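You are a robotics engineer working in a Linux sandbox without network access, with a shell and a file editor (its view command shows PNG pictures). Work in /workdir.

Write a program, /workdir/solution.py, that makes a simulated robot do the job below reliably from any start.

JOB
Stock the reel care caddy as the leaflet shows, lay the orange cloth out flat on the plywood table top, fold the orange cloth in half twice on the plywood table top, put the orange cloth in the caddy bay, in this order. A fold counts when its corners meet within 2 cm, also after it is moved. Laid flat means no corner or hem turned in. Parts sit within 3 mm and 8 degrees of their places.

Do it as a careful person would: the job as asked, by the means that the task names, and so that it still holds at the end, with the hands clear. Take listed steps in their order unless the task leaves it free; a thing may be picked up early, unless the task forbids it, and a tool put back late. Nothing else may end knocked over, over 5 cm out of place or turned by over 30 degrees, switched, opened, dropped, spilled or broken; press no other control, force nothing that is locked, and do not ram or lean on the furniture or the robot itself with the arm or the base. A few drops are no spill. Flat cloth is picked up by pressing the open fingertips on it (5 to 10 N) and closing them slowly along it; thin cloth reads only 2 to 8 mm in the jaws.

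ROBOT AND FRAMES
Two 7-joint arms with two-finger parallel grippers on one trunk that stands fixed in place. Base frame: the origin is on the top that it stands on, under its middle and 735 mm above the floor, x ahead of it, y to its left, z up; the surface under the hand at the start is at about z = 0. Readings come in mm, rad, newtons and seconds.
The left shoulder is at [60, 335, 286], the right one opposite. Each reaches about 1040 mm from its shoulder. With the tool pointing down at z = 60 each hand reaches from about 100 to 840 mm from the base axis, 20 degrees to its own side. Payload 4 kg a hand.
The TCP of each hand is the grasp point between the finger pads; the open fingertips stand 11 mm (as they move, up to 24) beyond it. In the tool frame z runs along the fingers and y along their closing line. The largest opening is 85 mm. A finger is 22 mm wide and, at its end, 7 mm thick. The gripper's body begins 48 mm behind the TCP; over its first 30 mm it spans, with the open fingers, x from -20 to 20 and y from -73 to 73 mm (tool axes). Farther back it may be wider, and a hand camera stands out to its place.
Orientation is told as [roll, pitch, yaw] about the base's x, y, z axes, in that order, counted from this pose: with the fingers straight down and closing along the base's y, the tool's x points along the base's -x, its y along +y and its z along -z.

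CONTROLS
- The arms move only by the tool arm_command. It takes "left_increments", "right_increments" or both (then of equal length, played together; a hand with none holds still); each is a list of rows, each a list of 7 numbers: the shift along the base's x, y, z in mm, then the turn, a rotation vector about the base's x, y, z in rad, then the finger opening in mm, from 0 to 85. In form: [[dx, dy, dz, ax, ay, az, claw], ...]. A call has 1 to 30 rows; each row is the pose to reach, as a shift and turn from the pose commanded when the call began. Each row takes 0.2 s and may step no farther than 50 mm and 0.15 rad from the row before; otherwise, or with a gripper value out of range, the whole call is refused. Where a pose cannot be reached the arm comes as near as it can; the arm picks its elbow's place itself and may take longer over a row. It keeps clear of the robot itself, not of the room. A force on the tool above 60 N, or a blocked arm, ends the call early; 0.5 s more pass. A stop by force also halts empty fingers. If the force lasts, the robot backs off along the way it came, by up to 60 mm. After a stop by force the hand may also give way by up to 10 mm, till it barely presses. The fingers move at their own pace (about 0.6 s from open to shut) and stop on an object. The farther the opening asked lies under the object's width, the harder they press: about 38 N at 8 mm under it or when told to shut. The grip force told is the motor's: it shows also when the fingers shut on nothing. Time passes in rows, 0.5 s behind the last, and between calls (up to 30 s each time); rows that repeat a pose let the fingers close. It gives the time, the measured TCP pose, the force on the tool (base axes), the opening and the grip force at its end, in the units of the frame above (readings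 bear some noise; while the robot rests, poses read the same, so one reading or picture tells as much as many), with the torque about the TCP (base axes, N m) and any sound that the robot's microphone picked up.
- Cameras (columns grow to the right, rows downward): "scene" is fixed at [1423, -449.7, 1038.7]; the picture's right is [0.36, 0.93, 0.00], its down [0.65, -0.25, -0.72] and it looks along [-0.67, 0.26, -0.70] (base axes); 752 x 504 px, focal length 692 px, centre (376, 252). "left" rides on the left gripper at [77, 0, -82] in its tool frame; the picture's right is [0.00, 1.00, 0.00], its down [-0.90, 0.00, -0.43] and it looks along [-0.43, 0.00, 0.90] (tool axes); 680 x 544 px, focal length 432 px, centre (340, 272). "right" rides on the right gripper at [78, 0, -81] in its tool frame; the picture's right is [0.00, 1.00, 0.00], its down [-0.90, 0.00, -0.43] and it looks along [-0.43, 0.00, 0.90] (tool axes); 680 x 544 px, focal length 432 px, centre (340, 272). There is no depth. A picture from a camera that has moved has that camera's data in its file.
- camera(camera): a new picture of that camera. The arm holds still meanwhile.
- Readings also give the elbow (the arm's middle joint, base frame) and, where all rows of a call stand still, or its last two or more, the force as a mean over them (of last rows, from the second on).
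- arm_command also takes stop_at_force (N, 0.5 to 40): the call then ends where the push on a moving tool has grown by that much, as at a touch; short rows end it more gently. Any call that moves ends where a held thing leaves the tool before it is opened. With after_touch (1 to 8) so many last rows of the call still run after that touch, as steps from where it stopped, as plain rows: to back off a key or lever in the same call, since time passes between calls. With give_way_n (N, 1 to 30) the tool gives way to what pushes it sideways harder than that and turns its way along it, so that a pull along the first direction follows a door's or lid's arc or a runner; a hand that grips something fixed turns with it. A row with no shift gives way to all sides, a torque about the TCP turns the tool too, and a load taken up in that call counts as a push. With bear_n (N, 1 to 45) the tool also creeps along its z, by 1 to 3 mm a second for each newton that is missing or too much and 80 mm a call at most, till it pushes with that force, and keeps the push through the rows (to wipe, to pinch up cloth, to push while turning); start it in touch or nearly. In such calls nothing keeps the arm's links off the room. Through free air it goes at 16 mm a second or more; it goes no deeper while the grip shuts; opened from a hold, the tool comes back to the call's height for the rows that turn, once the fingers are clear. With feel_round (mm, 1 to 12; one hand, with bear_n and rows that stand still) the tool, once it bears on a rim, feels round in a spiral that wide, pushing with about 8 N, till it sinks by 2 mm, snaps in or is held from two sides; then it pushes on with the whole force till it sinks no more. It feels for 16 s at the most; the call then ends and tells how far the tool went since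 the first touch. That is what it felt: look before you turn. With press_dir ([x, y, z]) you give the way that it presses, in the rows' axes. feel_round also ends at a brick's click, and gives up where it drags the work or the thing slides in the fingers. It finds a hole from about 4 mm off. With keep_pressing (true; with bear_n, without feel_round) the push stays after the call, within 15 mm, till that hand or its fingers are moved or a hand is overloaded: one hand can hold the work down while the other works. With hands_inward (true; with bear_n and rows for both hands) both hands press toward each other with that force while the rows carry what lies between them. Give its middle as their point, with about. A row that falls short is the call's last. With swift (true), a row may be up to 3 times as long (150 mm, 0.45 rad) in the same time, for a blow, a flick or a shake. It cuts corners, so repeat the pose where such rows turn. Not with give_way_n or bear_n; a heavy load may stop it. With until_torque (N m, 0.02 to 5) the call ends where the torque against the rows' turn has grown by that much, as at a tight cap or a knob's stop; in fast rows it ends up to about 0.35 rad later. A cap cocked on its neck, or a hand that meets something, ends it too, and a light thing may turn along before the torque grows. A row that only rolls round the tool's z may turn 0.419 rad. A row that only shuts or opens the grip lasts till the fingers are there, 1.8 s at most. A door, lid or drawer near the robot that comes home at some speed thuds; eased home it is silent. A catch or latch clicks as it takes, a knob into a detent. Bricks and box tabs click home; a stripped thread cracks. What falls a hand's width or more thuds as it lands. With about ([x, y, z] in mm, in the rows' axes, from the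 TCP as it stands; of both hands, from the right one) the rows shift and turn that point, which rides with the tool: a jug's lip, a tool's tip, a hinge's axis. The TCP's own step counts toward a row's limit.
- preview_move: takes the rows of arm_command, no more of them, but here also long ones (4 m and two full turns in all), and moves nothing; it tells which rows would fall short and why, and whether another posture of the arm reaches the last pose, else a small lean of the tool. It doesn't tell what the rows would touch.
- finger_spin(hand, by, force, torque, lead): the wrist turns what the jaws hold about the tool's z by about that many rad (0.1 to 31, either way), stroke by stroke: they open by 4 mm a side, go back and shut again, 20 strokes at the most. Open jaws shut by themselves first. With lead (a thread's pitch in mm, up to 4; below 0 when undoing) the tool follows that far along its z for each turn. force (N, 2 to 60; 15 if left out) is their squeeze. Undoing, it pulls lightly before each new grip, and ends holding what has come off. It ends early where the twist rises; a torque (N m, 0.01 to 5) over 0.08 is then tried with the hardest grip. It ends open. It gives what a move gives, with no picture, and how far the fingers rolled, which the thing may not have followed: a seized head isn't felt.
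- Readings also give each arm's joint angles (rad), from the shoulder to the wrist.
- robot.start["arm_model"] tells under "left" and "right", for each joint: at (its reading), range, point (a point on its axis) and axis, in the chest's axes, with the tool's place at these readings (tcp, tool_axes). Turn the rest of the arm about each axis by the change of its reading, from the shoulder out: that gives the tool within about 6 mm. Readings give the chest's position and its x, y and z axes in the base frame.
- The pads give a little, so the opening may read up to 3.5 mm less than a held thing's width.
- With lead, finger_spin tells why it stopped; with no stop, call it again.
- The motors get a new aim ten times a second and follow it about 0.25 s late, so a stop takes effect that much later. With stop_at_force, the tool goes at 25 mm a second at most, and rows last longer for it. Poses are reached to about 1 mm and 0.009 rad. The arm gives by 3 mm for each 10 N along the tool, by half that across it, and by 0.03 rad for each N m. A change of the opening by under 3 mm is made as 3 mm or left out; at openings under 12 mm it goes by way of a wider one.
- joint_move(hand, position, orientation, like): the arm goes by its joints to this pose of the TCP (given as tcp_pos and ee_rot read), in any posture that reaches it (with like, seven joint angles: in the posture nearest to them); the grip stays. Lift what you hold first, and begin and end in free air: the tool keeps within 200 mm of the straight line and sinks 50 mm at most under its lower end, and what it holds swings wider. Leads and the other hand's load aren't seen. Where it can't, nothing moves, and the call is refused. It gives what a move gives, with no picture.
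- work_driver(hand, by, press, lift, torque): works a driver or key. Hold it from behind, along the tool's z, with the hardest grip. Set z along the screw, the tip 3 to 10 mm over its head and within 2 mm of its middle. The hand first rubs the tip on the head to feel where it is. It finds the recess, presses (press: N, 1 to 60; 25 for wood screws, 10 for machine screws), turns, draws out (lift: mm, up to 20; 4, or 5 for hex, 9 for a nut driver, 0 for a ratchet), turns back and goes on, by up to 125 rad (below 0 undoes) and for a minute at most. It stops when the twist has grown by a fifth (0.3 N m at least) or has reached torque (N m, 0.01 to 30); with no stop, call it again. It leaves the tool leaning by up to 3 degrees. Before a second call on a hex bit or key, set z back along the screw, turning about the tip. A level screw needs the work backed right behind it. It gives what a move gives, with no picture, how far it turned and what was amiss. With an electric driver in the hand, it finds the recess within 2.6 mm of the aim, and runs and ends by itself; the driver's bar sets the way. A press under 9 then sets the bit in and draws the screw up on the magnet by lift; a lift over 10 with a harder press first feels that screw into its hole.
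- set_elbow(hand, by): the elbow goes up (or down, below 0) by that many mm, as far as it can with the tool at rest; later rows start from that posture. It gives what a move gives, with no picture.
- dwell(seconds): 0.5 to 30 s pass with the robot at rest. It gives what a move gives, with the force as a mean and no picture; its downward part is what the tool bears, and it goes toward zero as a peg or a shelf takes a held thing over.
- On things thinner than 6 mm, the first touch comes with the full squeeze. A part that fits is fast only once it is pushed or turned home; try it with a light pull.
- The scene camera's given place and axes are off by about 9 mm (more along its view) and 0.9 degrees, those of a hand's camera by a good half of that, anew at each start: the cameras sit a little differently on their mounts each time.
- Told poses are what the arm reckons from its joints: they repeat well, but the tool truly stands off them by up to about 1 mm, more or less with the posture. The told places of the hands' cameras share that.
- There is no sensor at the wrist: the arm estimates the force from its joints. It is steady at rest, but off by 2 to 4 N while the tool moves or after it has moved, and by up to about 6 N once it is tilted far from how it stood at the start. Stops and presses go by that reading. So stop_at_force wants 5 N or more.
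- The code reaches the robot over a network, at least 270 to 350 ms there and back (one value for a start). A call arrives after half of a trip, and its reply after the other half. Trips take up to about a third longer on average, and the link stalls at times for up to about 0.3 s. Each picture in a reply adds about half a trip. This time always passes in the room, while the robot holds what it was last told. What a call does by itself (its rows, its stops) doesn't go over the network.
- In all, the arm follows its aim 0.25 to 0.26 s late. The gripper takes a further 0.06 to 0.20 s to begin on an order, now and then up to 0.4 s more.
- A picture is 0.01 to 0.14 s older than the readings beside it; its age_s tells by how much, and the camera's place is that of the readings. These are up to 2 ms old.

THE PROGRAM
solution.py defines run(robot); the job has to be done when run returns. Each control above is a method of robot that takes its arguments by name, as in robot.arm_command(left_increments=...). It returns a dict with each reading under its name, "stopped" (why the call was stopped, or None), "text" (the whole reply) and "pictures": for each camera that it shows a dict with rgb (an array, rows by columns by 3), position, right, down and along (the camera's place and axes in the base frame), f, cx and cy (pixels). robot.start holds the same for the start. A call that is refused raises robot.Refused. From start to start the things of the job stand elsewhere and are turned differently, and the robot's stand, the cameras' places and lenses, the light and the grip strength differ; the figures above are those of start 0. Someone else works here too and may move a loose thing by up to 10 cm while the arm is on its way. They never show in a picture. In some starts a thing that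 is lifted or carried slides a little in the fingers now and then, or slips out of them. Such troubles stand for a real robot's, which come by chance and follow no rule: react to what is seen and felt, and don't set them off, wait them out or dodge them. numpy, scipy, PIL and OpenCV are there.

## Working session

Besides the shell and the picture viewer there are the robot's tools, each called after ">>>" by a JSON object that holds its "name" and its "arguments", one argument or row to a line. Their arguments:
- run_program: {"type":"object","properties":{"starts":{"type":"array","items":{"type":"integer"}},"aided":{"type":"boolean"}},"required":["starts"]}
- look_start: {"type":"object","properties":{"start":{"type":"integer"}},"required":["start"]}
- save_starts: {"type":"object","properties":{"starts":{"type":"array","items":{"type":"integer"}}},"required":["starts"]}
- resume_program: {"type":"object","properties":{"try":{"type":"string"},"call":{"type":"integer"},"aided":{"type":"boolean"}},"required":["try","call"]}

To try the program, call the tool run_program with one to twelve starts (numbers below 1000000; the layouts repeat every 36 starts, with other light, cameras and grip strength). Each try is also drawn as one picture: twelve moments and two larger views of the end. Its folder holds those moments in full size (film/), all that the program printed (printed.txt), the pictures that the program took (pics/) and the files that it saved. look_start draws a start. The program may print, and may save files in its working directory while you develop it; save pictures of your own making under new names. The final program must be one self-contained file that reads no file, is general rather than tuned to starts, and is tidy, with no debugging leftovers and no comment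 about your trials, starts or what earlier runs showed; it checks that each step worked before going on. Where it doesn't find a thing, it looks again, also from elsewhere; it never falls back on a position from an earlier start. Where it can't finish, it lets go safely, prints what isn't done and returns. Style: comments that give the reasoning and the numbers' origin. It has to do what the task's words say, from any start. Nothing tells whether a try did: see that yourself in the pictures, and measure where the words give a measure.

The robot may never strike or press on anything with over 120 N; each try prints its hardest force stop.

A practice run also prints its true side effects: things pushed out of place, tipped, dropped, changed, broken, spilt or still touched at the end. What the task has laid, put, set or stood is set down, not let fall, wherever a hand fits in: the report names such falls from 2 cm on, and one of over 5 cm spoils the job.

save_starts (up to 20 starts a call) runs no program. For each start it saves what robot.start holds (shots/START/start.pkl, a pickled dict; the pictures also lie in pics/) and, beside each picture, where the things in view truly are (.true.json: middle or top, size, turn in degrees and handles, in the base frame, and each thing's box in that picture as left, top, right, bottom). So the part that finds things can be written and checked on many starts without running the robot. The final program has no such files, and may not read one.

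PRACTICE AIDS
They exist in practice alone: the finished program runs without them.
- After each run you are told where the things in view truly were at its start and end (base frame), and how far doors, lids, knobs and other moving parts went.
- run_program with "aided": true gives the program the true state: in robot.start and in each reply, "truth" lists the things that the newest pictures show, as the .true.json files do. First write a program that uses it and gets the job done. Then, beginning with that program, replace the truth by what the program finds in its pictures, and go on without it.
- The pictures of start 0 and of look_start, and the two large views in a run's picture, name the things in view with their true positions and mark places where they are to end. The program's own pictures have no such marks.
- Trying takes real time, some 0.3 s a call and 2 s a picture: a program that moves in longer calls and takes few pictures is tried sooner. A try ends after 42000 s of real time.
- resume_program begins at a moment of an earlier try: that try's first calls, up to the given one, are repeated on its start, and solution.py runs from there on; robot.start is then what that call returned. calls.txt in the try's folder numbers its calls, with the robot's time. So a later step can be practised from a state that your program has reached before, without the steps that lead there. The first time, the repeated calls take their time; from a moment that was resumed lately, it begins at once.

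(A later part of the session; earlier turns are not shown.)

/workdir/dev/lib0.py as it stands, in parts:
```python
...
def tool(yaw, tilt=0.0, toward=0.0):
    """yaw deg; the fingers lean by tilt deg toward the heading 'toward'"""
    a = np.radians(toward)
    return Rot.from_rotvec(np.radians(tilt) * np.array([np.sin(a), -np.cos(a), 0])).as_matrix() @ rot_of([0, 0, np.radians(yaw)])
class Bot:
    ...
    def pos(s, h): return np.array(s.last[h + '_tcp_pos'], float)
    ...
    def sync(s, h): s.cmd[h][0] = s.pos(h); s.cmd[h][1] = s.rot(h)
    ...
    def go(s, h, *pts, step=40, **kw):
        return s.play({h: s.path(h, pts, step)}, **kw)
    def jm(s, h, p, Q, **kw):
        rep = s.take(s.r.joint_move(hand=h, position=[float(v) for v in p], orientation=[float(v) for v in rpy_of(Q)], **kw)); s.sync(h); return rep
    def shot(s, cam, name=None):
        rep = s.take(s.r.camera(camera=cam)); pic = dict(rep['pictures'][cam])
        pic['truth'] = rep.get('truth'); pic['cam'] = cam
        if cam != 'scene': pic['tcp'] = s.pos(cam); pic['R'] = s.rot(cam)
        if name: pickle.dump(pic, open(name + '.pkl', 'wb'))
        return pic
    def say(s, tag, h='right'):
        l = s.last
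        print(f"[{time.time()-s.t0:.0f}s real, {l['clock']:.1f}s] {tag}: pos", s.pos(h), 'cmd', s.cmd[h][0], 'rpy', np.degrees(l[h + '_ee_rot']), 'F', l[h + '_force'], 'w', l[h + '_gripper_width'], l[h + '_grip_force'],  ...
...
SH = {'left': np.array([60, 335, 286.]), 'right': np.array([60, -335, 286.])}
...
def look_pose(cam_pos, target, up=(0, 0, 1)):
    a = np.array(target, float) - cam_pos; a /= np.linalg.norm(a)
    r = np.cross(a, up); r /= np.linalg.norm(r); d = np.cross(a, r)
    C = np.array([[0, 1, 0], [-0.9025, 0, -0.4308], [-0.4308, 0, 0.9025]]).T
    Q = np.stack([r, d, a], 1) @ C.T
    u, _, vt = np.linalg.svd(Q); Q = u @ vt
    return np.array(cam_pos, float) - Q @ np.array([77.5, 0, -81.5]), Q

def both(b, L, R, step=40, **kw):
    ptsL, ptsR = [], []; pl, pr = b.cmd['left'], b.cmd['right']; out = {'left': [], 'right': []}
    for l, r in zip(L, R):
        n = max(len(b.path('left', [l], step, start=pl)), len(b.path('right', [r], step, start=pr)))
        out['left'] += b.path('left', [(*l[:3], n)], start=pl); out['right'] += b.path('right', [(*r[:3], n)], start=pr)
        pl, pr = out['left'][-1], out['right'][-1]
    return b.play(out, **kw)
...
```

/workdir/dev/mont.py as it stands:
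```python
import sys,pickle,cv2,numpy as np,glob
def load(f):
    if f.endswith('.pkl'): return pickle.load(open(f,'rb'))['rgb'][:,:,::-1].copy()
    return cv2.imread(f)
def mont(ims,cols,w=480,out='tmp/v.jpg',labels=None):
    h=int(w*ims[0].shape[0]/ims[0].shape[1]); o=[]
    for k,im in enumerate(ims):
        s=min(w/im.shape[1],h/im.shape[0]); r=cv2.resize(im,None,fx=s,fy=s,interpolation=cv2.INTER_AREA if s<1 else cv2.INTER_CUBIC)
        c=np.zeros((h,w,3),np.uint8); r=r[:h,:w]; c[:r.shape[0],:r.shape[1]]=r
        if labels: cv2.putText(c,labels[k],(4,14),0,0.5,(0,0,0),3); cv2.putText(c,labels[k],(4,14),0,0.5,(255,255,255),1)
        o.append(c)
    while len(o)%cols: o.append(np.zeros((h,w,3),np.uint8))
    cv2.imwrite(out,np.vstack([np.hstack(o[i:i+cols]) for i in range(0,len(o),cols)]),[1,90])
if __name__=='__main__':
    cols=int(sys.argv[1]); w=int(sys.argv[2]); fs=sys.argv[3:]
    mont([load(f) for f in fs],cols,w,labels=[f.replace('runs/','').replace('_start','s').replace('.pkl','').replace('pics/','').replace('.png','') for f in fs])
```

>>> {"name": "run_program", "arguments": {
  "starts": [2,7,10,13,17,22,29,30],
  "aided": true
}}

```text
start 2: the program ran to its end; ended at 52 s after 19 calls; force stops 0; side effects: none; picture: runs/006_start2/film.png
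truly, at the start (base frame, mm): grease jar middle [515.0, -77.0, 32.0], turned 42.0 degrees; polish jar middle [375.0, -77.0, 36.0], turned -42.0 degrees; cleaner bottle middle [445.0, -80.0, 52.0], turned 0.0 degrees; reel oil bottle middle [540.0, 8.0, 49.0], turned 57.0 degrees; swab tube middle [413.0, 6.0, 49.0], turned -19.0 degrees; wax stick middle [350.0, 3.0, 40.0], turned -57.0 degrees; graphite tube middle [477.0, 10.0, 46.0], turned 19.0 degrees; orange cloth middle [860.0, -2.0, 21.0], its own corners [[811.0, -85.0, 17.0], [878.0, -20.0, 1.0], [944.0, -46.0, 1.0], [778.0, 64.0, 1.0]], 25% lying open; plywood table top top [445.0, -2.0, 0.0], turned 0.0 degrees; caddy bay top [445.0, -28.0, 8.0], turned 0.0 degrees; caddy leaflet middle [477.0, 276.0, 133.0], turned 0.0 degrees; reel care caddy middle [445.0, -2.0, 14.0], turned 0.0 degrees
truly, at the end (base frame, mm): grease jar middle [515.0, -77.0, 32.0], turned 42.0 degrees; polish jar middle [375.0, -77.0, 36.0], turned -42.0 degrees; cleaner bottle middle [445.0, -80.0, 52.0], turned 0.0 degrees; reel oil bottle middle [540.0, 8.0, 49.0], turned 57.0 degrees; swab tube middle [413.0, 6.0, 49.0], turned -19.0 degrees; wax stick middle [350.0, 3.0, 40.0], turned -57.0 degrees; graphite tube middle [477.0, 10.0, 46.0], turned 19.0 degrees; orange cloth middle [682.0, -144.0, 10.0], its own corners [[576.0, -231.0, 37.0], [728.0, -290.0, 3.0], [858.0, -55.0, 1.0], [585.0, 15.0, 4.0]], 59% lying open; plywood table top top [445.0, -2.0, 0.0], turned 0.0 degrees; caddy bay top [445.0, -28.0, 8.0], turned 0.0 degrees; caddy leaflet middle [477.0, 276.0, 133.0], turned 0.0 degrees; reel care caddy middle [445.0, -2.0, 14.0], turned 0.0 degrees

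start 7: the program ran to its end; ended at 56 s after 19 calls; force stops 0; side effects: none; picture: runs/006_start7/film.png
truly, at the start (base frame, mm): grease jar middle [515.0, -77.0, 32.0], turned 42.0 degrees; polish jar middle [375.0, -77.0, 36.0], turned -42.0 degrees; cleaner bottle middle [445.0, -80.0, 52.0], turned 0.0 degrees; reel oil bottle middle [540.0, 8.0, 49.0], turned 57.0 degrees; swab tube middle [413.0, 6.0, 49.0], turned -19.0 degrees; wax stick middle [350.0, 3.0, 40.0], turned -57.0 degrees; graphite tube middle [477.0, 10.0, 46.0], turned 19.0 degrees; orange cloth middle [891.0, -31.0, 21.0], its own corners [[849.0, -123.0, 8.0], [891.0, -68.0, 1.0], [979.0, -51.0, 28.0], [795.0, 62.0, 1.0]], 30% lying open; plywood table top top [445.0, -2.0, 0.0], turned 0.0 degrees; caddy bay top [445.0, -28.0, 8.0], turned 0.0 degrees; caddy leaflet middle [413.0, 271.0, 133.0], turned -2.0 degrees; reel care caddy middle [445.0, -2.0, 14.0], turned 0.0 degrees
truly, at the end (base frame, mm): grease jar middle [515.0, -77.0, 32.0], turned 42.0 degrees; polish jar middle [375.0, -77.0, 36.0], turned -42.0 degrees; cleaner bottle middle [445.0, -80.0, 52.0], turned 0.0 degrees; reel oil bottle middle [540.0, 8.0, 49.0], turned 57.0 degrees; swab tube middle [413.0, 6.0, 49.0], turned -19.0 degrees; wax stick middle [350.0, 3.0, 40.0], turned -57.0 degrees; graphite tube middle [477.0, 10.0, 46.0], turned 19.0 degrees; orange cloth middle [753.0, -256.0, 11.0], its own corners [[619.0, -298.0, 14.0], [764.0, -318.0, 1.0], [960.0, -221.0, 1.0], [799.0, -272.0, 9.0]], 48% lying open; plywood table top top [445.0, -2.0, 0.0], turned 0.0 degrees; caddy bay top [445.0, -28.0, 8.0], turned 0.0 degrees; caddy leaflet middle [413.0, 271.0, 133.0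], turned -2.0 degrees; reel care caddy middle [445.0, -2.0, 14.0], turned 0.0 degrees

start 10: the program ran to its end; ended at 59 s after 19 calls; force stops 0; side effects: none; picture: runs/006_start10/film.png
truly, at the start (base frame, mm): grease jar middle [515.0, -77.0, 32.0], turned 42.0 degrees; polish jar middle [375.0, -77.0, 36.0], turned -42.0 degrees; cleaner bottle middle [445.0, -80.0, 52.0], turned 0.0 degrees; reel oil bottle middle [540.0, 8.0, 49.0], turned 57.0 degrees; swab tube middle [413.0, 6.0, 49.0], turned -19.0 degrees; wax stick middle [350.0, 3.0, 40.0], turned -57.0 degrees; graphite tube middle [477.0, 10.0, 46.0], turned 19.0 degrees; orange cloth middle [872.0, -4.0, 21.0], its own corners [[808.0, -84.0, 10.0], [889.0, -30.0, 2.0], [961.0, -72.0, 8.0], [794.0, 85.0, 1.0]], 24% lying open; plywood table top top [445.0, -2.0, 0.0], turned 0.0 degrees; caddy bay top [445.0, -28.0, 8.0], turned 0.0 degrees; caddy leaflet middle [463.0, 258.0, 133.0], turned -1.0 degrees; reel care caddy middle [445.0, -2.0, 14.0], turned 0.0 degrees
truly, at the end (base frame, mm): grease jar middle [515.0, -77.0, 32.0], turned 42.0 degrees; polish jar middle [375.0, -77.0, 36.0], turned -42.0 degrees; cleaner bottle middle [445.0, -80.0, 52.0], turned 0.0 degrees; reel oil bottle middle [540.0, 8.0, 49.0], turned 57.0 degrees; swab tube middle [413.0, 6.0, 49.0], turned -19.0 degrees; wax stick middle [350.0, 3.0, 40.0], turned -57.0 degrees; graphite tube middle [477.0, 10.0, 46.0], turned 19.0 degrees; orange cloth middle [726.0, -163.0, 7.0], its own corners [[593.0, -251.0, 5.0], [783.0, -255.0, 2.0], [918.0, -78.0, 1.0], [617.0, 8.0, 1.0]], 68% lying open; plywood table top top [445.0, -2.0, 0.0], turned 0.0 degrees; caddy bay top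 [445.0, -28.0, 8.0], turned 0.0 degrees; caddy leaflet middle [463.0, 258.0, 133.0], turned -1.0 degrees; reel care caddy middle [445.0, -2.0, 14.0], turned 0.0 degrees

start 13: the program ran to its end; ended at 57 s after 19 calls; force stops 0; side effects: none; picture: runs/006_start13/film.png
truly, at the start (base frame, mm): grease jar middle [515.0, -77.0, 32.0], turned 42.0 degrees; polish jar middle [375.0, -77.0, 36.0], turned -42.0 degrees; cleaner bottle middle [445.0, -80.0, 52.0], turned 0.0 degrees; reel oil bottle middle [540.0, 8.0, 49.0], turned 57.0 degrees; swab tube middle [413.0, 6.0, 49.0], turned -19.0 degrees; wax stick middle [350.0, 3.0, 40.0], turned -57.0 degrees; graphite tube middle [477.0, 10.0, 46.0], turned 19.0 degrees; orange cloth middle [904.0, -7.0, 21.0], its own corners [[831.0, -73.0, 6.0], [920.0, -44.0, 2.0], [961.0, -86.0, 1.0], [839.0, 77.0, 1.0]], 23% lying open; plywood table top top [445.0, -2.0, 0.0], turned 0.0 degrees; caddy bay top [445.0, -28.0, 8.0], turned 0.0 degrees; caddy leaflet middle [459.0, 265.0, 133.0], turned -4.0 degrees; reel care caddy middle [445.0, -2.0, 14.0], turned 0.0 degrees
truly, at the end (base frame, mm): grease jar middle [515.0, -77.0, 32.0], turned 42.0 degrees; polish jar middle [375.0, -77.0, 36.0], turned -42.0 degrees; cleaner bottle middle [445.0, -80.0, 52.0], turned 0.0 degrees; reel oil bottle middle [540.0, 8.0, 49.0], turned 57.0 degrees; swab tube middle [413.0, 6.0, 49.0], turned -19.0 degrees; wax stick middle [350.0, 3.0, 40.0], turned -57.0 degrees; graphite tube middle [477.0, 10.0, 46.0], turned 19.0 degrees; orange cloth middle [734.0, -151.0, 7.0], its own corners [[728.0, -233.0, 1.0], [813.0, -279.0, 7.0], [907.0, -67.0, 1.0], [609.0, 20.0, 1.0]], 68% lying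 open; plywood table top top [445.0, -2.0, 0.0], turned 0.0 degrees; caddy bay top [445.0, -28.0, 8.0], turned 0.0 degrees; caddy leaflet middle [459.0, 265.0, 133.0], turned -4.0 degrees; reel care caddy middle [445.0, -2.0, 14.0], turned 0.0 degrees

start 17: the program ran to its end; ended at 56 s after 19 calls; force stops 0; side effects: none; picture: runs/006_start17/film.png
truly, at the start (base frame, mm): grease jar middle [515.0, -77.0, 32.0], turned 42.0 degrees; polish jar middle [375.0, -77.0, 36.0], turned -42.0 degrees; cleaner bottle middle [445.0, -80.0, 52.0], turned 0.0 degrees; reel oil bottle middle [540.0, 8.0, 49.0], turned 57.0 degrees; swab tube middle [413.0, 6.0, 49.0], turned -19.0 degrees; wax stick middle [350.0, 3.0, 40.0], turned -57.0 degrees; graphite tube middle [477.0, 10.0, 46.0], turned 19.0 degrees; orange cloth middle [885.0, -16.0, 20.0], its own corners [[817.0, -101.0, 1.0], [888.0, -43.0, 1.0], [982.0, -60.0, 44.0], [839.0, 119.0, 1.0]], 30% lying open; plywood table top top [445.0, -2.0, 0.0], turned 0.0 degrees; caddy bay top [445.0, -28.0, 8.0], turned 0.0 degrees; caddy leaflet middle [429.0, 280.0, 133.0], turned 2.0 degrees; reel care caddy middle [445.0, -2.0, 14.0], turned 0.0 degrees
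truly, at the end (base frame, mm): grease jar middle [515.0, -77.0, 32.0], turned 42.0 degrees; polish jar middle [375.0, -77.0, 36.0], turned -42.0 degrees; cleaner bottle middle [445.0, -80.0, 52.0], turned 0.0 degrees; reel oil bottle middle [540.0, 8.0, 49.0], turned 57.0 degrees; swab tube middle [413.0, 6.0, 49.0], turned -19.0 degrees; graphite tube middle [477.0, 10.0, 46.0], turned 19.0 degrees; orange cloth middle [725.0, -173.0, 5.0], its own corners [[705.0, -267.0, 1.0], [821.0, -345.0, 8.0], [907.0, -72.0, 2.0], [609.0, 12.0, 1.0]], 77% lying open; plywood table top top [445.0, -2.0, 0.0], turned 0.0 degrees; caddy bay top [445.0, -28.0, 8.0], turned 0.0 degrees; caddy leaflet middle [429.0, 280.0, 133.0], turned 2.0 degrees; reel care caddy middle [445.0, -2.0, 14.0], turned 0.0 degrees

start 22: the program ran to its end; ended at 56 s after 19 calls; force stops 0; side effects: none; picture: runs/006_start22/film.png
truly, at the start (base frame, mm): grease jar middle [515.0, -77.0, 32.0], turned 42.0 degrees; polish jar middle [375.0, -77.0, 36.0], turned -42.0 degrees; cleaner bottle middle [445.0, -80.0, 52.0], turned 0.0 degrees; reel oil bottle middle [540.0, 8.0, 49.0], turned 57.0 degrees; swab tube middle [413.0, 6.0, 49.0], turned -19.0 degrees; wax stick middle [350.0, 3.0, 40.0], turned -57.0 degrees; graphite tube middle [477.0, 10.0, 46.0], turned 19.0 degrees; orange cloth middle [852.0, -14.0, 20.0], its own corners [[796.0, -104.0, 3.0], [863.0, -46.0, 2.0], [912.0, -45.0, 1.0], [766.0, 65.0, 1.0]], 26% lying open; plywood table top top [445.0, -2.0, 0.0], turned 0.0 degrees; caddy bay top [445.0, -28.0, 8.0], turned 0.0 degrees; caddy leaflet middle [442.0, 285.0, 133.0], turned 0.0 degrees; reel care caddy middle [445.0, -2.0,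 14.0], turned 0.0 degrees
truly, at the end (base frame, mm): grease jar middle [515.0, -77.0, 32.0], turned 42.0 degrees; polish jar middle [375.0, -77.0, 36.0], turned -42.0 degrees; cleaner bottle middle [445.0, -80.0, 52.0], turned 0.0 degrees; reel oil bottle middle [540.0, 8.0, 49.0], turned 57.0 degrees; swab tube middle [413.0, 6.0, 49.0], turned -19.0 degrees; wax stick middle [350.0, 3.0, 40.0], turned -57.0 degrees; graphite tube middle [477.0, 10.0, 46.0], turned 19.0 degrees; orange cloth middle [779.0, -253.0, 14.0], its own corners [[575.0, -265.0, 31.0], [844.0, -293.0, 3.0], [966.0, -249.0, 7.0], [820.0, -246.0, 3.0]], 37% lying open; plywood table top top [445.0, -2.0, 0.0], turned 0.0 degrees; caddy bay top [445.0, -28.0, 8.0], turned 0.0 degrees; caddy leaflet middle [442.0, 285.0, 133.0], turned 0.0 degrees; reel care caddy middle [445.0, -2.0, 14.0], turned 0.0 degrees

start 29: the program ran to its end; ended at 56 s after 19 calls; force stops 0; side effects: none; picture: runs/006_start29/film.png
truly, at the start (base frame, mm): grease jar middle [515.0, -77.0, 32.0], turned 42.0 degrees; polish jar middle [375.0, -77.0, 36.0], turned -42.0 degrees; cleaner bottle middle [445.0, -80.0, 52.0], turned 0.0 degrees; reel oil bottle middle [540.0, 8.0, 49.0], turned 57.0 degrees; swab tube middle [413.0, 6.0, 49.0], turned -19.0 degrees; wax stick middle [350.0, 3.0, 40.0], turned -57.0 degrees; graphite tube middle [477.0, 10.0, 46.0], turned 19.0 degrees; orange cloth middle [863.0, -11.0, 20.0], its own corners [[803.0, -108.0, 7.0], [869.0, -32.0, 1.0], [986.0, -48.0, 25.0], [768.0, 92.0, 1.0]], 30% lying open; plywood table top top [445.0, -2.0, 0.0], turned 0.0 degrees; caddy bay top [445.0, -28.0, 8.0], turned 0.0 degrees; caddy leaflet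 middle [471.0, 277.0, 133.0], turned 1.0 degrees; reel care caddy middle [445.0, -2.0, 14.0], turned 0.0 degrees
truly, at the end (base frame, mm): grease jar middle [515.0, -77.0, 32.0], turned 42.0 degrees; polish jar middle [375.0, -77.0, 36.0], turned -42.0 degrees; cleaner bottle middle [445.0, -80.0, 52.0], turned 0.0 degrees; reel oil bottle middle [540.0, 8.0, 49.0], turned 57.0 degrees; swab tube middle [413.0, 6.0, 49.0], turned -19.0 degrees; graphite tube middle [477.0, 10.0, 46.0], turned 19.0 degrees; orange cloth middle [729.0, -188.0, 8.0], its own corners [[567.0, -297.0, 2.0], [825.0, -329.0, 2.0], [821.0, -88.0, 1.0], [596.0, -52.0, 4.0]], 69% lying open; plywood table top top [445.0, -2.0, 0.0], turned 0.0 degrees; caddy bay top [445.0, -28.0, 8.0], turned 0.0 degrees; caddy leaflet middle [471.0, 277.0, 133.0], turned 1.0 degrees; reel care caddy middle [445.0, -2.0, 14.0], turned 0.0 degrees

start 30: the program ran to its end; ended at 53 s after 19 calls; force stops 0; side effects: none; picture: runs/006_start30/film.png
truly, at the start (base frame, mm): grease jar middle [515.0, -77.0, 32.0], turned 42.0 degrees; polish jar middle [375.0, -77.0, 36.0], turned -42.0 degrees; cleaner bottle middle [445.0, -80.0, 52.0], turned 0.0 degrees; reel oil bottle middle [540.0, 8.0, 49.0], turned 57.0 degrees; swab tube middle [413.0, 6.0, 49.0], turned -19.0 degrees; wax stick middle [350.0, 3.0, 40.0], turned -57.0 degrees; graphite tube middle [477.0, 10.0, 46.0], turned 19.0 degrees; orange cloth middle [895.0, -3.0, 23.0], its own corners [[836.0, -75.0, 11.0], [908.0, -40.0, 12.0], [950.0, -78.0, 1.0], [852.0, 112.0, 1.0]], 24% lying open; plywood table top top [445.0, -2.0, 0.0], turned 0.0 degrees; caddy bay top [445.0, -28.0, 8.0], turned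 0.0 degrees; caddy leaflet middle [460.0, 267.0, 133.0], turned -2.0 degrees; reel care caddy middle [445.0, -2.0, 14.0], turned 0.0 degrees
truly, at the end (base frame, mm): grease jar middle [515.0, -77.0, 32.0], turned 42.0 degrees; polish jar middle [375.0, -77.0, 36.0], turned -42.0 degrees; cleaner bottle middle [445.0, -80.0, 52.0], turned 0.0 degrees; reel oil bottle middle [540.0, 8.0, 49.0], turned 57.0 degrees; swab tube middle [413.0, 6.0, 49.0], turned -19.0 degrees; wax stick middle [350.0, 3.0, 40.0], turned -57.0 degrees; graphite tube middle [477.0, 10.0, 46.0], turned 19.0 degrees; orange cloth middle [712.0, -166.0, 7.0], its own corners [[595.0, -274.0, 34.0], [779.0, -282.0, 3.0], [896.0, -66.0, 1.0], [607.0, -1.0, 1.0]], 74% lying open; plywood table top top [445.0, -2.0, 0.0], turned 0.0 degrees; caddy bay top [445.0, -28.0, 8.0], turned 0.0 degrees; caddy leaflet middle [460.0, 267.0, 133.0], turned -2.0 degrees; reel care caddy middle [445.0, -2.0, 14.0], turned 0.0 degrees
```

```bash
cd /workdir; cat runs/006_start29/log.txt | cut -c1-260; grep -h '^a3\|end:' runs/006_*/log.txt | cut -c1-200;  python3 dev/mont.py 4 480 runs/006_start*/a3.pkl runs/006_start{2,7,10,29}/s1.pkl
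```

```text
{'name': 'orange cloth', 'centre': [863.0, -11.0, 20.0], 'corners': [[986.0, -48.0, 25.0], [888.0, 98.0, 1.0], [768.0, 92.0, 1.0], [803.0, -108.0, 7.0]], 'top_z': 62.0, 'own_corners': [[803.0, -108.0, 7.0], [869.0, -32.0, 1.0], [986.0, -48.0, 25.0], [768.0, 92
[22s real, 10.3s] jm: pos [600.2 149.3 399.8] cmd [600.2 149.3 399.8] rpy [ -0.3  30.2 159.7] F [-0.8, 0.6, 4.0] w 85.1 0.0 q [0.131, 0.253, -0.243, 1.41, 0.075, 0.958, -0.023] stop 
[35s real, 17.1s] jm: pos [ 600.1 -199.7  300.4] cmd [ 600.1 -199.7  300.4] rpy [  -0.1   20.1 -159.8] F [-0.4, 0.0, 0.0] w 85.1 0.0 q [0.745, 0.428, 0.81, 1.517, -0.49, 1.023, 0.515] stop 
[45s real, 20.5s] above: pos [769.6  81.   28.9] cmd [770.   80.5  28.7] rpy [  0.4  34.9 160.5] F [-0.5, -0.7, 1.1] w 36.5 0.1 q [0.297, 1.014, -0.063, 1.361, 0.197, 0.161, -0.157] stop 
[86s real, 29.2s] closed: pos [771.5  81.4  25.9] cmd [771.5  81.4  25.9] rpy [  0.3  35.1 160.9] F [-3.3, 2.0, 8.2] w 0.8 25.4 q [0.302, 1.021, -0.052, 1.358, 0.194, 0.152, -0.162] stop 
[121s real, 33.2s] above: pos [801.3 -93.9  28.9] cmd [801.5 -93.6  28.7] rpy [   0.2   34.9 -161.9] F [-1.0, 1.0, 0.1] w 36.9 0.0 q [0.503, 1.08, 0.4, 1.255, -0.981, 0.349, 0.752] stop 
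[157s real, 36.7s] closed: pos [802.9 -91.2  28.4] cmd [802.9 -91.2  28.4] rpy [  -0.4   35.5 -162.6] F [-1.8, 1.5, 6.5] w 2.3 37.9 q [0.496, 1.082, 0.382, 1.255, -0.988, 0.332, 0.759] stop 
[200s real, 41.3s] up: pos [828.4   8.9 374.9] cmd [830.  10. 380.] rpy [ -0.2  54.6 159.7] F [-1.7, -2.2, 2.7] w 0.4 24.3 q [0.393, 0.702, -0.044, 1.042, 0.18, 0.45, -0.182] stop 
[200s real, 41.3s] up: pos [ 828.3 -262.5  370.9] cmd [ 830. -260.  380.] rpy [   0.8   54.4 -169.4] F [-1.2, 1.2, -2.1] w 1.9 37.5 q [0.342, 0.579, 0.513, 1.333, -0.937, 0.469, 0.817] stop 
{'name': 'orange cloth', 'centre': [864.0, -184.0, 291.0], 'corners': [[863.0, -12.0, 352.0], [832.0, 7.0, 348.0], [807.0, -280.0, 324.0], [897.0, -297.0, 264.0]], 'top_z': 389.0, 'own_corners': [[807.0, -280.0, 324.0], [879.0, -283.0, 208.0], [876.0, -113.0, 
[262s real, 48.1s] down: pos [630.5  10.6  26. ] cmd [630.  10.  28.] rpy [  0.   15.1 159.8] F [1.7, -1.3, 4.4] w 0.0 15.4 q [0.511, 0.941, -0.035, 1.36, 0.133, 0.585, -0.276] stop 
[262s real, 48.1s] down: pos [ 633.3 -264.3   27.1] cmd [ 630. -260.   28.] rpy [   0.3   15.5 -169.8] F [4.4, 0.1, 11.3] w 1.9 37.9 q [0.428, 0.859, 0.522, 1.698, -0.866, 0.532, 0.789] stop 
{'name': 'orange cloth', 'centre': [729.0, -188.0, 9.0], 'corners': [[880.0, -127.0, 19.0], [596.0, -52.0, 4.0], [575.0, -298.0, 6.0], [823.0, -328.0, 4.0]], 'top_z': 46.0, 'own_corners': [[575.0, -298.0, 6.0], [823.0, -328.0, 4.0], [821.0, -88.0, 1.0], [596.0
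a3 [[567.0, -297.0, 2.0], [825.0, -329.0, 2.0], [821.0, -88.0, 1.0], [596.0, -52.0, 4.0]] 0.69 45.0 [246.7 260.  241.  227.9]
[307s real, 55.1s] end: pos [ 663.3 -140.3  384.5] cmd [ 665.2 -137.9  393.1] rpy [ -0.9  25.  179.7] F [-0.9, 0.2, -1.8] w 85.1 0.0 q [0.841, 0.567, 0.929, 1.1, -0.443, 1.23, -0.044] stop 
a3 [[593.0, -251.0, 5.0], [783.0, -255.0, 2.0], [918.0, -78.0, 1.0], [617.0, 8.0, 1.0]] 0.68 41.0 [260.1 190.1 222.6 313. ]
[363s real, 57.4s] end: pos [ 663.3 -140.5  386. ] cmd [ 665.2 -137.9  393.1] rpy [ -0.9  24.8 179.6] F [-0.3, -0.9, -2.2] w 85.2 0.1 q [0.632, 0.496, 0.485, 1.082, -0.145, 1.187, -0.223] stop 
a3 [[728.0, -233.0, 1.0], [813.0, -279.0, 7.0], [907.0, -67.0, 1.0], [609.0, 20.0, 1.0]] 0.68 34.0 [279.6  96.8 232.  310.4]
[304s real, 55.7s] end: pos [ 663.7 -140.   386.8] cmd [ 665.2 -137.9  393.1] rpy [ -0.7  24.8 179.3] F [0.8, -0.1, 0.1] w 85.1 0.1 q [0.843, 0.576, 0.942, 1.082, -0.45, 1.248, -0.052] stop 
a3 [[705.0, -267.0, 1.0], [821.0, -345.0, 8.0], [907.0, -72.0, 2.0], [609.0, 12.0, 1.0]] 0.77 24.0 [295.1 140.  286.3 309.6]
[365s real, 55.3s] end: pos [ 662.6 -139.9  383.7] cmd [ 665.2 -137.9  393.1] rpy [ -0.6  24.8 179.5] F [-0.5, 0.5, -2.1] w 84.8 0.1 q [0.841, 0.571, 0.927, 1.096, -0.436, 1.234, -0.052] stop 
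a3 [[576.0, -231.0, 37.0], [728.0, -290.0, 3.0], [858.0, -55.0, 1.0], [585.0, 15.0, 4.0]] 0.59 44.0 [248.4 166.6 268.6 281.8]
[357s real, 50.8s] end: pos [ 663.9 -139.8  389.1] cmd [ 665.2 -137.9  393.1] rpy [ -1.4  24.9 179.4] F [-1.2, -0.3, 0.4] w 85.3 0.1 q [0.84, 0.574, 0.953, 1.082, -0.471, 1.253, -0.035] stop 
a3 [[575.0, -265.0, 31.0], [844.0, -293.0, 3.0], [966.0, -249.0, 7.0], [820.0, -246.0, 3.0]] 0.37 43.0 [247.3 271.9 129.8 146.1]
[331s real, 54.4s] end: pos [ 664.8 -137.7  393.2] cmd [ 665.2 -137.9  393.1] rpy [ -1.2  25.4 179.2] F [0.2, -0.2, -0.7] w 85.0 0.1 q [0.836, 0.569, 0.929, 1.072, -0.442, 1.248, -0.059] stop 
a3 [[567.0, -297.0, 2.0], [825.0, -329.0, 2.0], [821.0, -88.0, 1.0], [596.0, -52.0, 4.0]] 0.69 45.0 [246.7 260.  241.  227.9]
[307s real, 55.1s] end: pos [ 663.3 -140.3  384.5] cmd [ 665.2 -137.9  393.1] rpy [ -0.9  25.  179.7] F [-0.9, 0.2, -1.8] w 85.1 0.0 q [0.841, 0.567, 0.929, 1.1, -0.443, 1.23, -0.044] stop 
a3 [[595.0, -274.0, 34.0], [779.0, -282.0, 3.0], [896.0, -66.0, 1.0], [607.0, -1.0, 1.0]] 0.74 36.0 [275.2 186.8 245.7 296.2]
[367s real, 52.0s] end: pos [ 663.5 -139.7  383.6] cmd [ 665.2 -137.9  393.1] rpy [ -0.7  24.8 179.7] F [-1.3, -0.3, 1.0] w 85.3 0.2 q [0.833, 0.569, 0.913, 1.094, -0.433, 1.232, -0.052] stop 
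a3 [[619.0, -298.0, 14.0], [764.0, -318.0, 1.0], [960.0, -221.0, 1.0], [799.0, -272.0, 9.0]] 0.48 37.0 [181.9 146.9 218.7 169.1]
[357s real, 55.1s] end: pos [ 662.4 -140.   382.8] cmd [ 665.2 -137.9  393.1] rpy [ -1.   24.6 179.5] F [1.0, 0.0, -1.5] w 85.2 0.0 q [0.852, 0.579, 0.96, 1.098, -0.469, 1.243, -0.033] stop 
```

View /workdir/tmp/v.jpg

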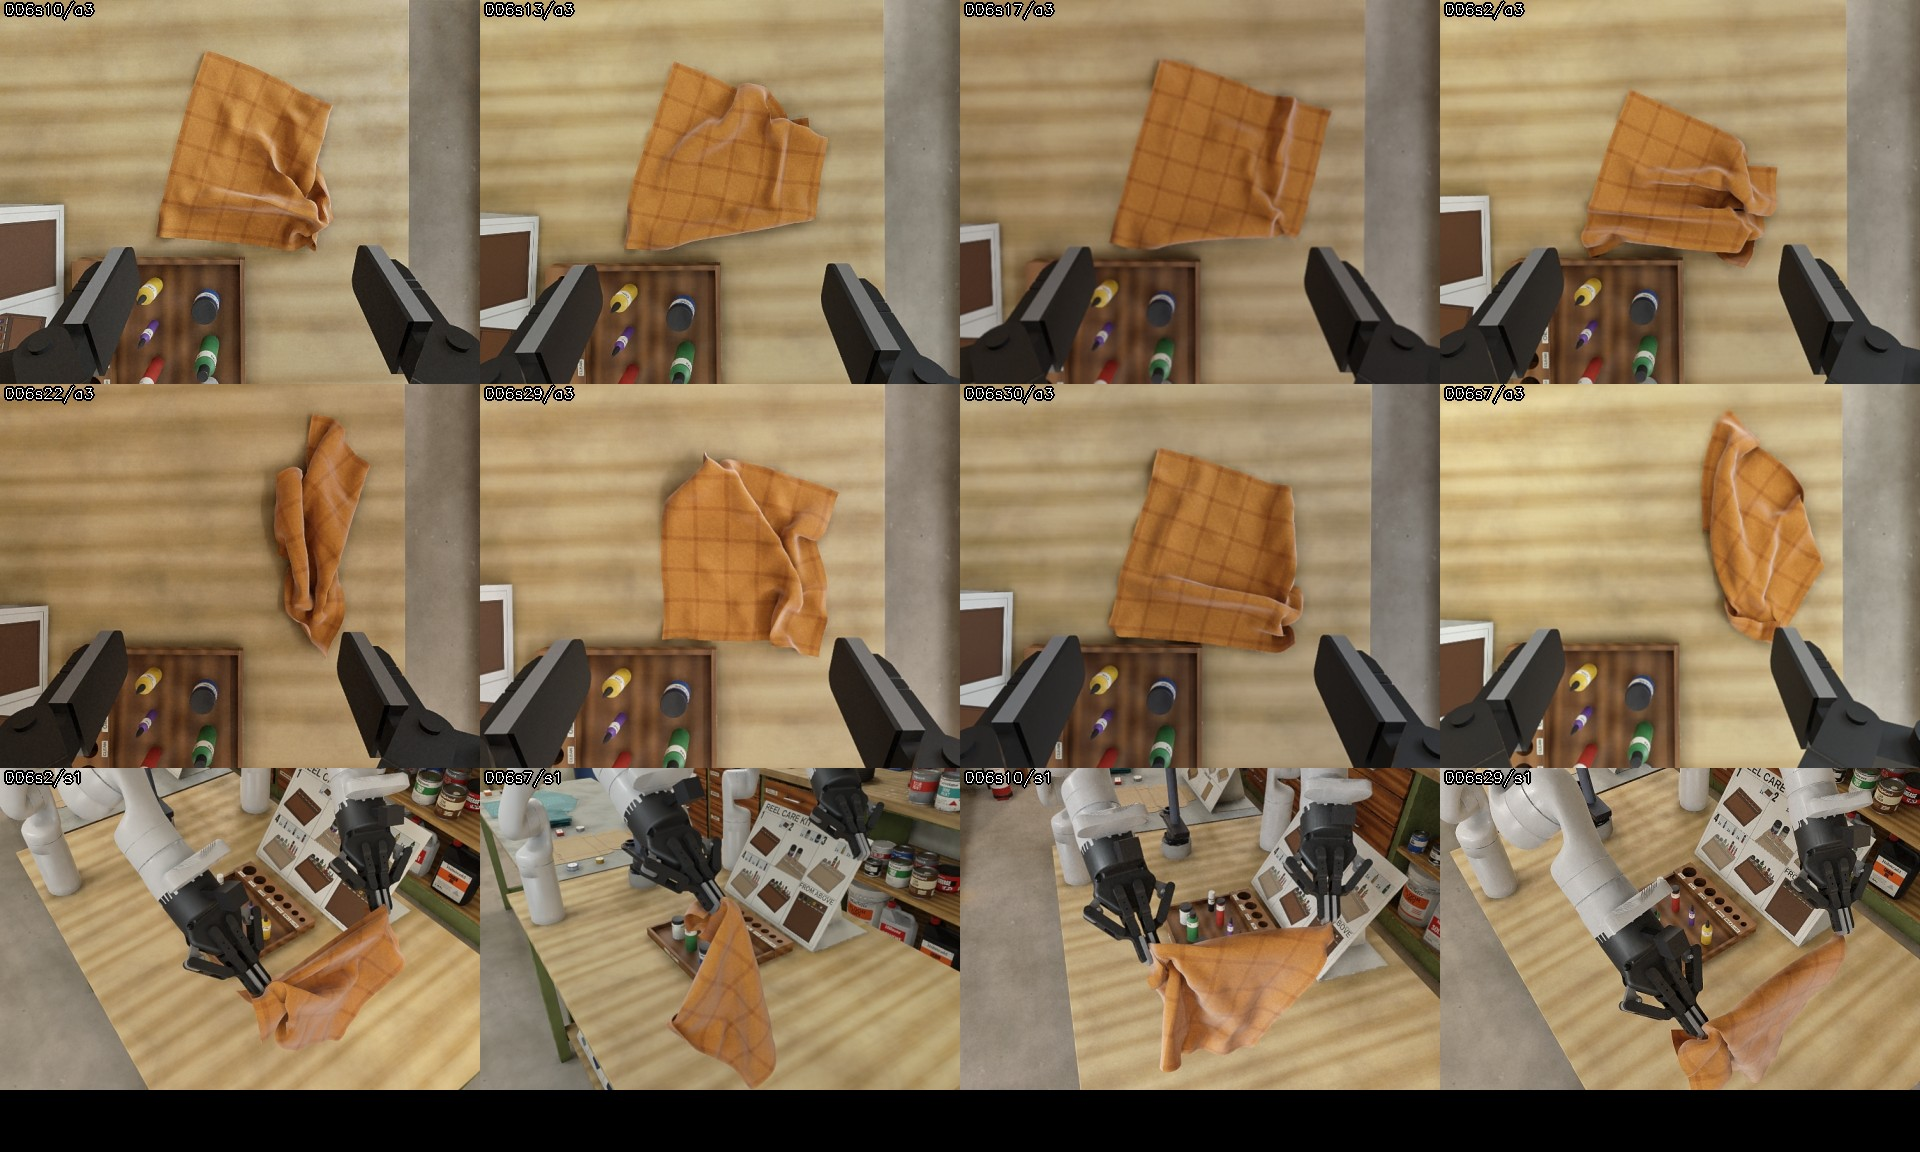

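```bash
cd /workdir; cat > dev/m1.py <<'EOF'
import pickle,cv2,numpy as np
def rect(pic,z,x0,x1,y0,y1,s):
    X,Y=np.meshgrid(np.arange(x0,x1,s),np.arange(y1,y0,-s))
    P=np.stack([X,Y,np.full_like(X,z)],-1)-pic['position']
    d=P@pic['along']; u=pic['cx']+pic['f']*(P@pic['right'])/d-0.5; v=pic['cy']+pic['f']*(P@pic['down'])/d-0.5
    return cv2.remap(pic['rgb'],u.astype('f'),v.astype('f'),cv2.INTER_CUBIC)
if __name__=='__main__':
    pic=pickle.load(open('runs/004_start0/a1.pkl','rb'))
    s=0.2; im=rect(pic,28.,295,595,60,145,s)
    g=cv2.GaussianBlur(im.astype('f').sum(2),(0,0),2)
    for name,m in (('hole',g<125),('label',g>400)):
        n,l,st,c=cv2.connectedComponentsWithStats(m.astype('u1'))
        for i in range(1,n):
            if st[i,4]>2000: print(name,'x %.1f y %.1f w %.1f h %.1f'%(295+(st[i,0]+st[i,2]/2-.5)*s-445,145-(st[i,1]+st[i,3]/2-.5)*s+2,st[i,2]*s,st[i,3]*s))
    im=im[:,:,::-1].copy()
    for x in range(300,600,10): cv2.line(im,(int((x-295)/s),0),(int((x-295)/s),8 if x%50 else 20),(0,255,255))
    for y in range(60,145,10): cv2.line(im,(0,int((145-y)/s)),(8 if y%50 else 20,int((145-y)/s)),(0,255,255))
    cv2.imwrite('tmp/v.jpg',im)
EOF
python3 dev/m1.py
```

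```text
hole x -136.9 y 104.6 w 26.4 h 85.0
hole x 100.7 y 130.6 w 57.6 h 4.6
hole x -93.0 y 101.1 w 37.4 h 37.2
hole x -46.9 y 101.4 w 32.8 h 32.2
hole x -5.3 y 101.7 w 28.8 h 28.4
hole x 32.5 y 101.9 w 25.2 h 24.8
hole x 66.3 y 102.1 w 21.2 h 20.8
hole x 96.7 y 102.2 w 16.8 h 17.0
hole x 123.3 y 102.4 w 14.4 h 14.2
hole x 122.1 y 66.5 w 26.0 h 8.8
hole x -100.8 y 65.8 w 19.0 h 7.4
label x 123.5 y 77.9 w 24.4 h 9.2
label x 96.7 y 77.7 w 24.4 h 9.2
label x 32.4 y 77.2 w 24.2 h 9.0
label x 66.6 y 77.4 w 24.2 h 9.0
label x -47.3 y 76.7 w 24.4 h 9.2
label x -5.5 y 76.9 w 24.0 h 8.8
label x -93.4 y 76.4 w 24.2 h 9.0
```

View /workdir/tmp/v.jpg

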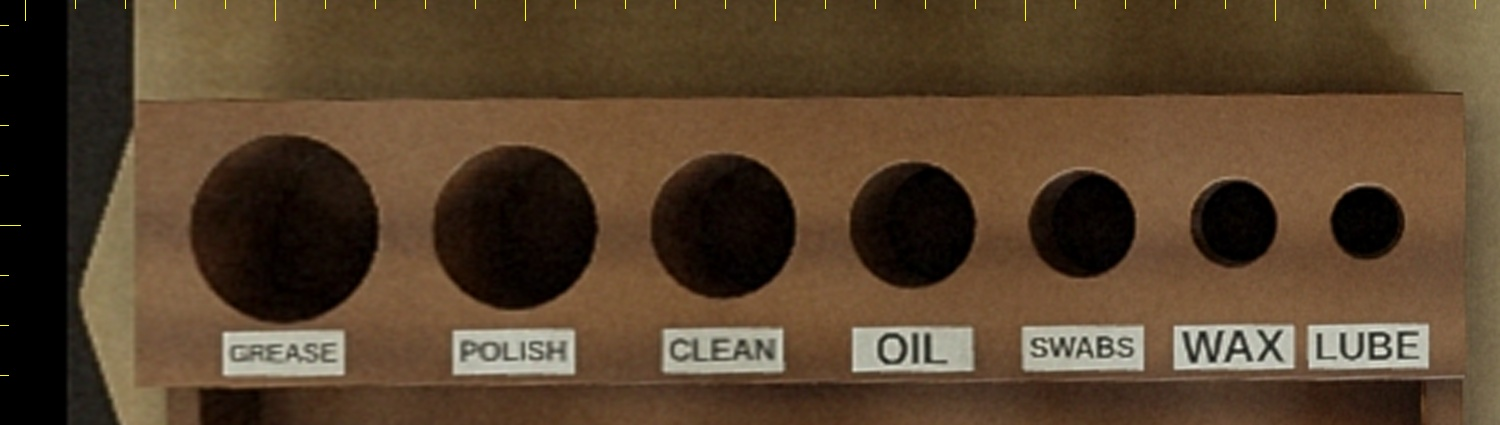

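```bash
cd /workdir; cat > dev/e4.py <<'EOF'
def run(robot):
    b = Bot(robot)
    T = {t['name']: t for t in robot.start['truth']}
    cad = T['reel care caddy']; a = np.radians(cad['yaw']); c = np.array([*cad['centre'][:2], 0]); U = np.array([np.cos(a), np.sin(a), 0]); V = np.array([-np.sin(a), np.cos(a), 0])
    W = lambda u, v, z: c + u * U + v * V + [0, 0, z]
    up = lambda h: (np.r_[b.pos(h)[:2], 450], None, None)
    both(b, [up('left')], [up('right')])
    for h, s in (('left', 1), ('right', -1)):
        b.jm(h, [380, s * 400, 450], tool(180), like=[0, 0.3, 0, 1.3, 0, 1.4, 0]); b.say('park', h)
    for h, s in (('right', -1), ('left', 1)):
        def view(name, cam, target, up):
            p, Q = look_pose(np.array(cam, float), target, up)
            rep = b.go(h, (p, Q, 85), (None, None, None, 1)); b.sync(h); b.say(name + str(p), h); b.shot(h, h[0] + name)
        view('ov', [430, -60, 560], [400, -80, 0], (1, 0, 0))
        d = W(0, 60, 0) - SH[h]; head = np.arctan2(d[1], d[0])
        for k, (off, z) in enumerate(((-70, 330), (0, 400), (70, 300))):
            e = np.array([np.cos(head + np.radians(off)), np.sin(head + np.radians(off)), 0])
            view('c%d' % k, W(0, 60, z) + 60 * e, W(0, 70, 0) - 70 * e, e)
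        if (h == 'right') == (abs(a) < 0.1):
            Q = tool(180 + cad['yaw'])
            for k, (u, v, z) in enumerate(((-40, 0, 230), (70, -75, 130), (-95, 5, 130), (32, 12, 130), (0, 105, 130))):
                b.go(h, (W(u, v, z), Q, 85), (None, None, None, 1)); b.sync(h); b.say('hover', h); b.shot(h, 'h%d' % k)
            b.go(h, (W(0, 50, 400), Q, 85))
        b.go(h, ([380, s * 400, 450], tool(180), 85)); b.sync(h); b.say('parked', h)
EOF
cat dev/lib0.py dev/e4.py > solution.py
```

```text
(no output)
```

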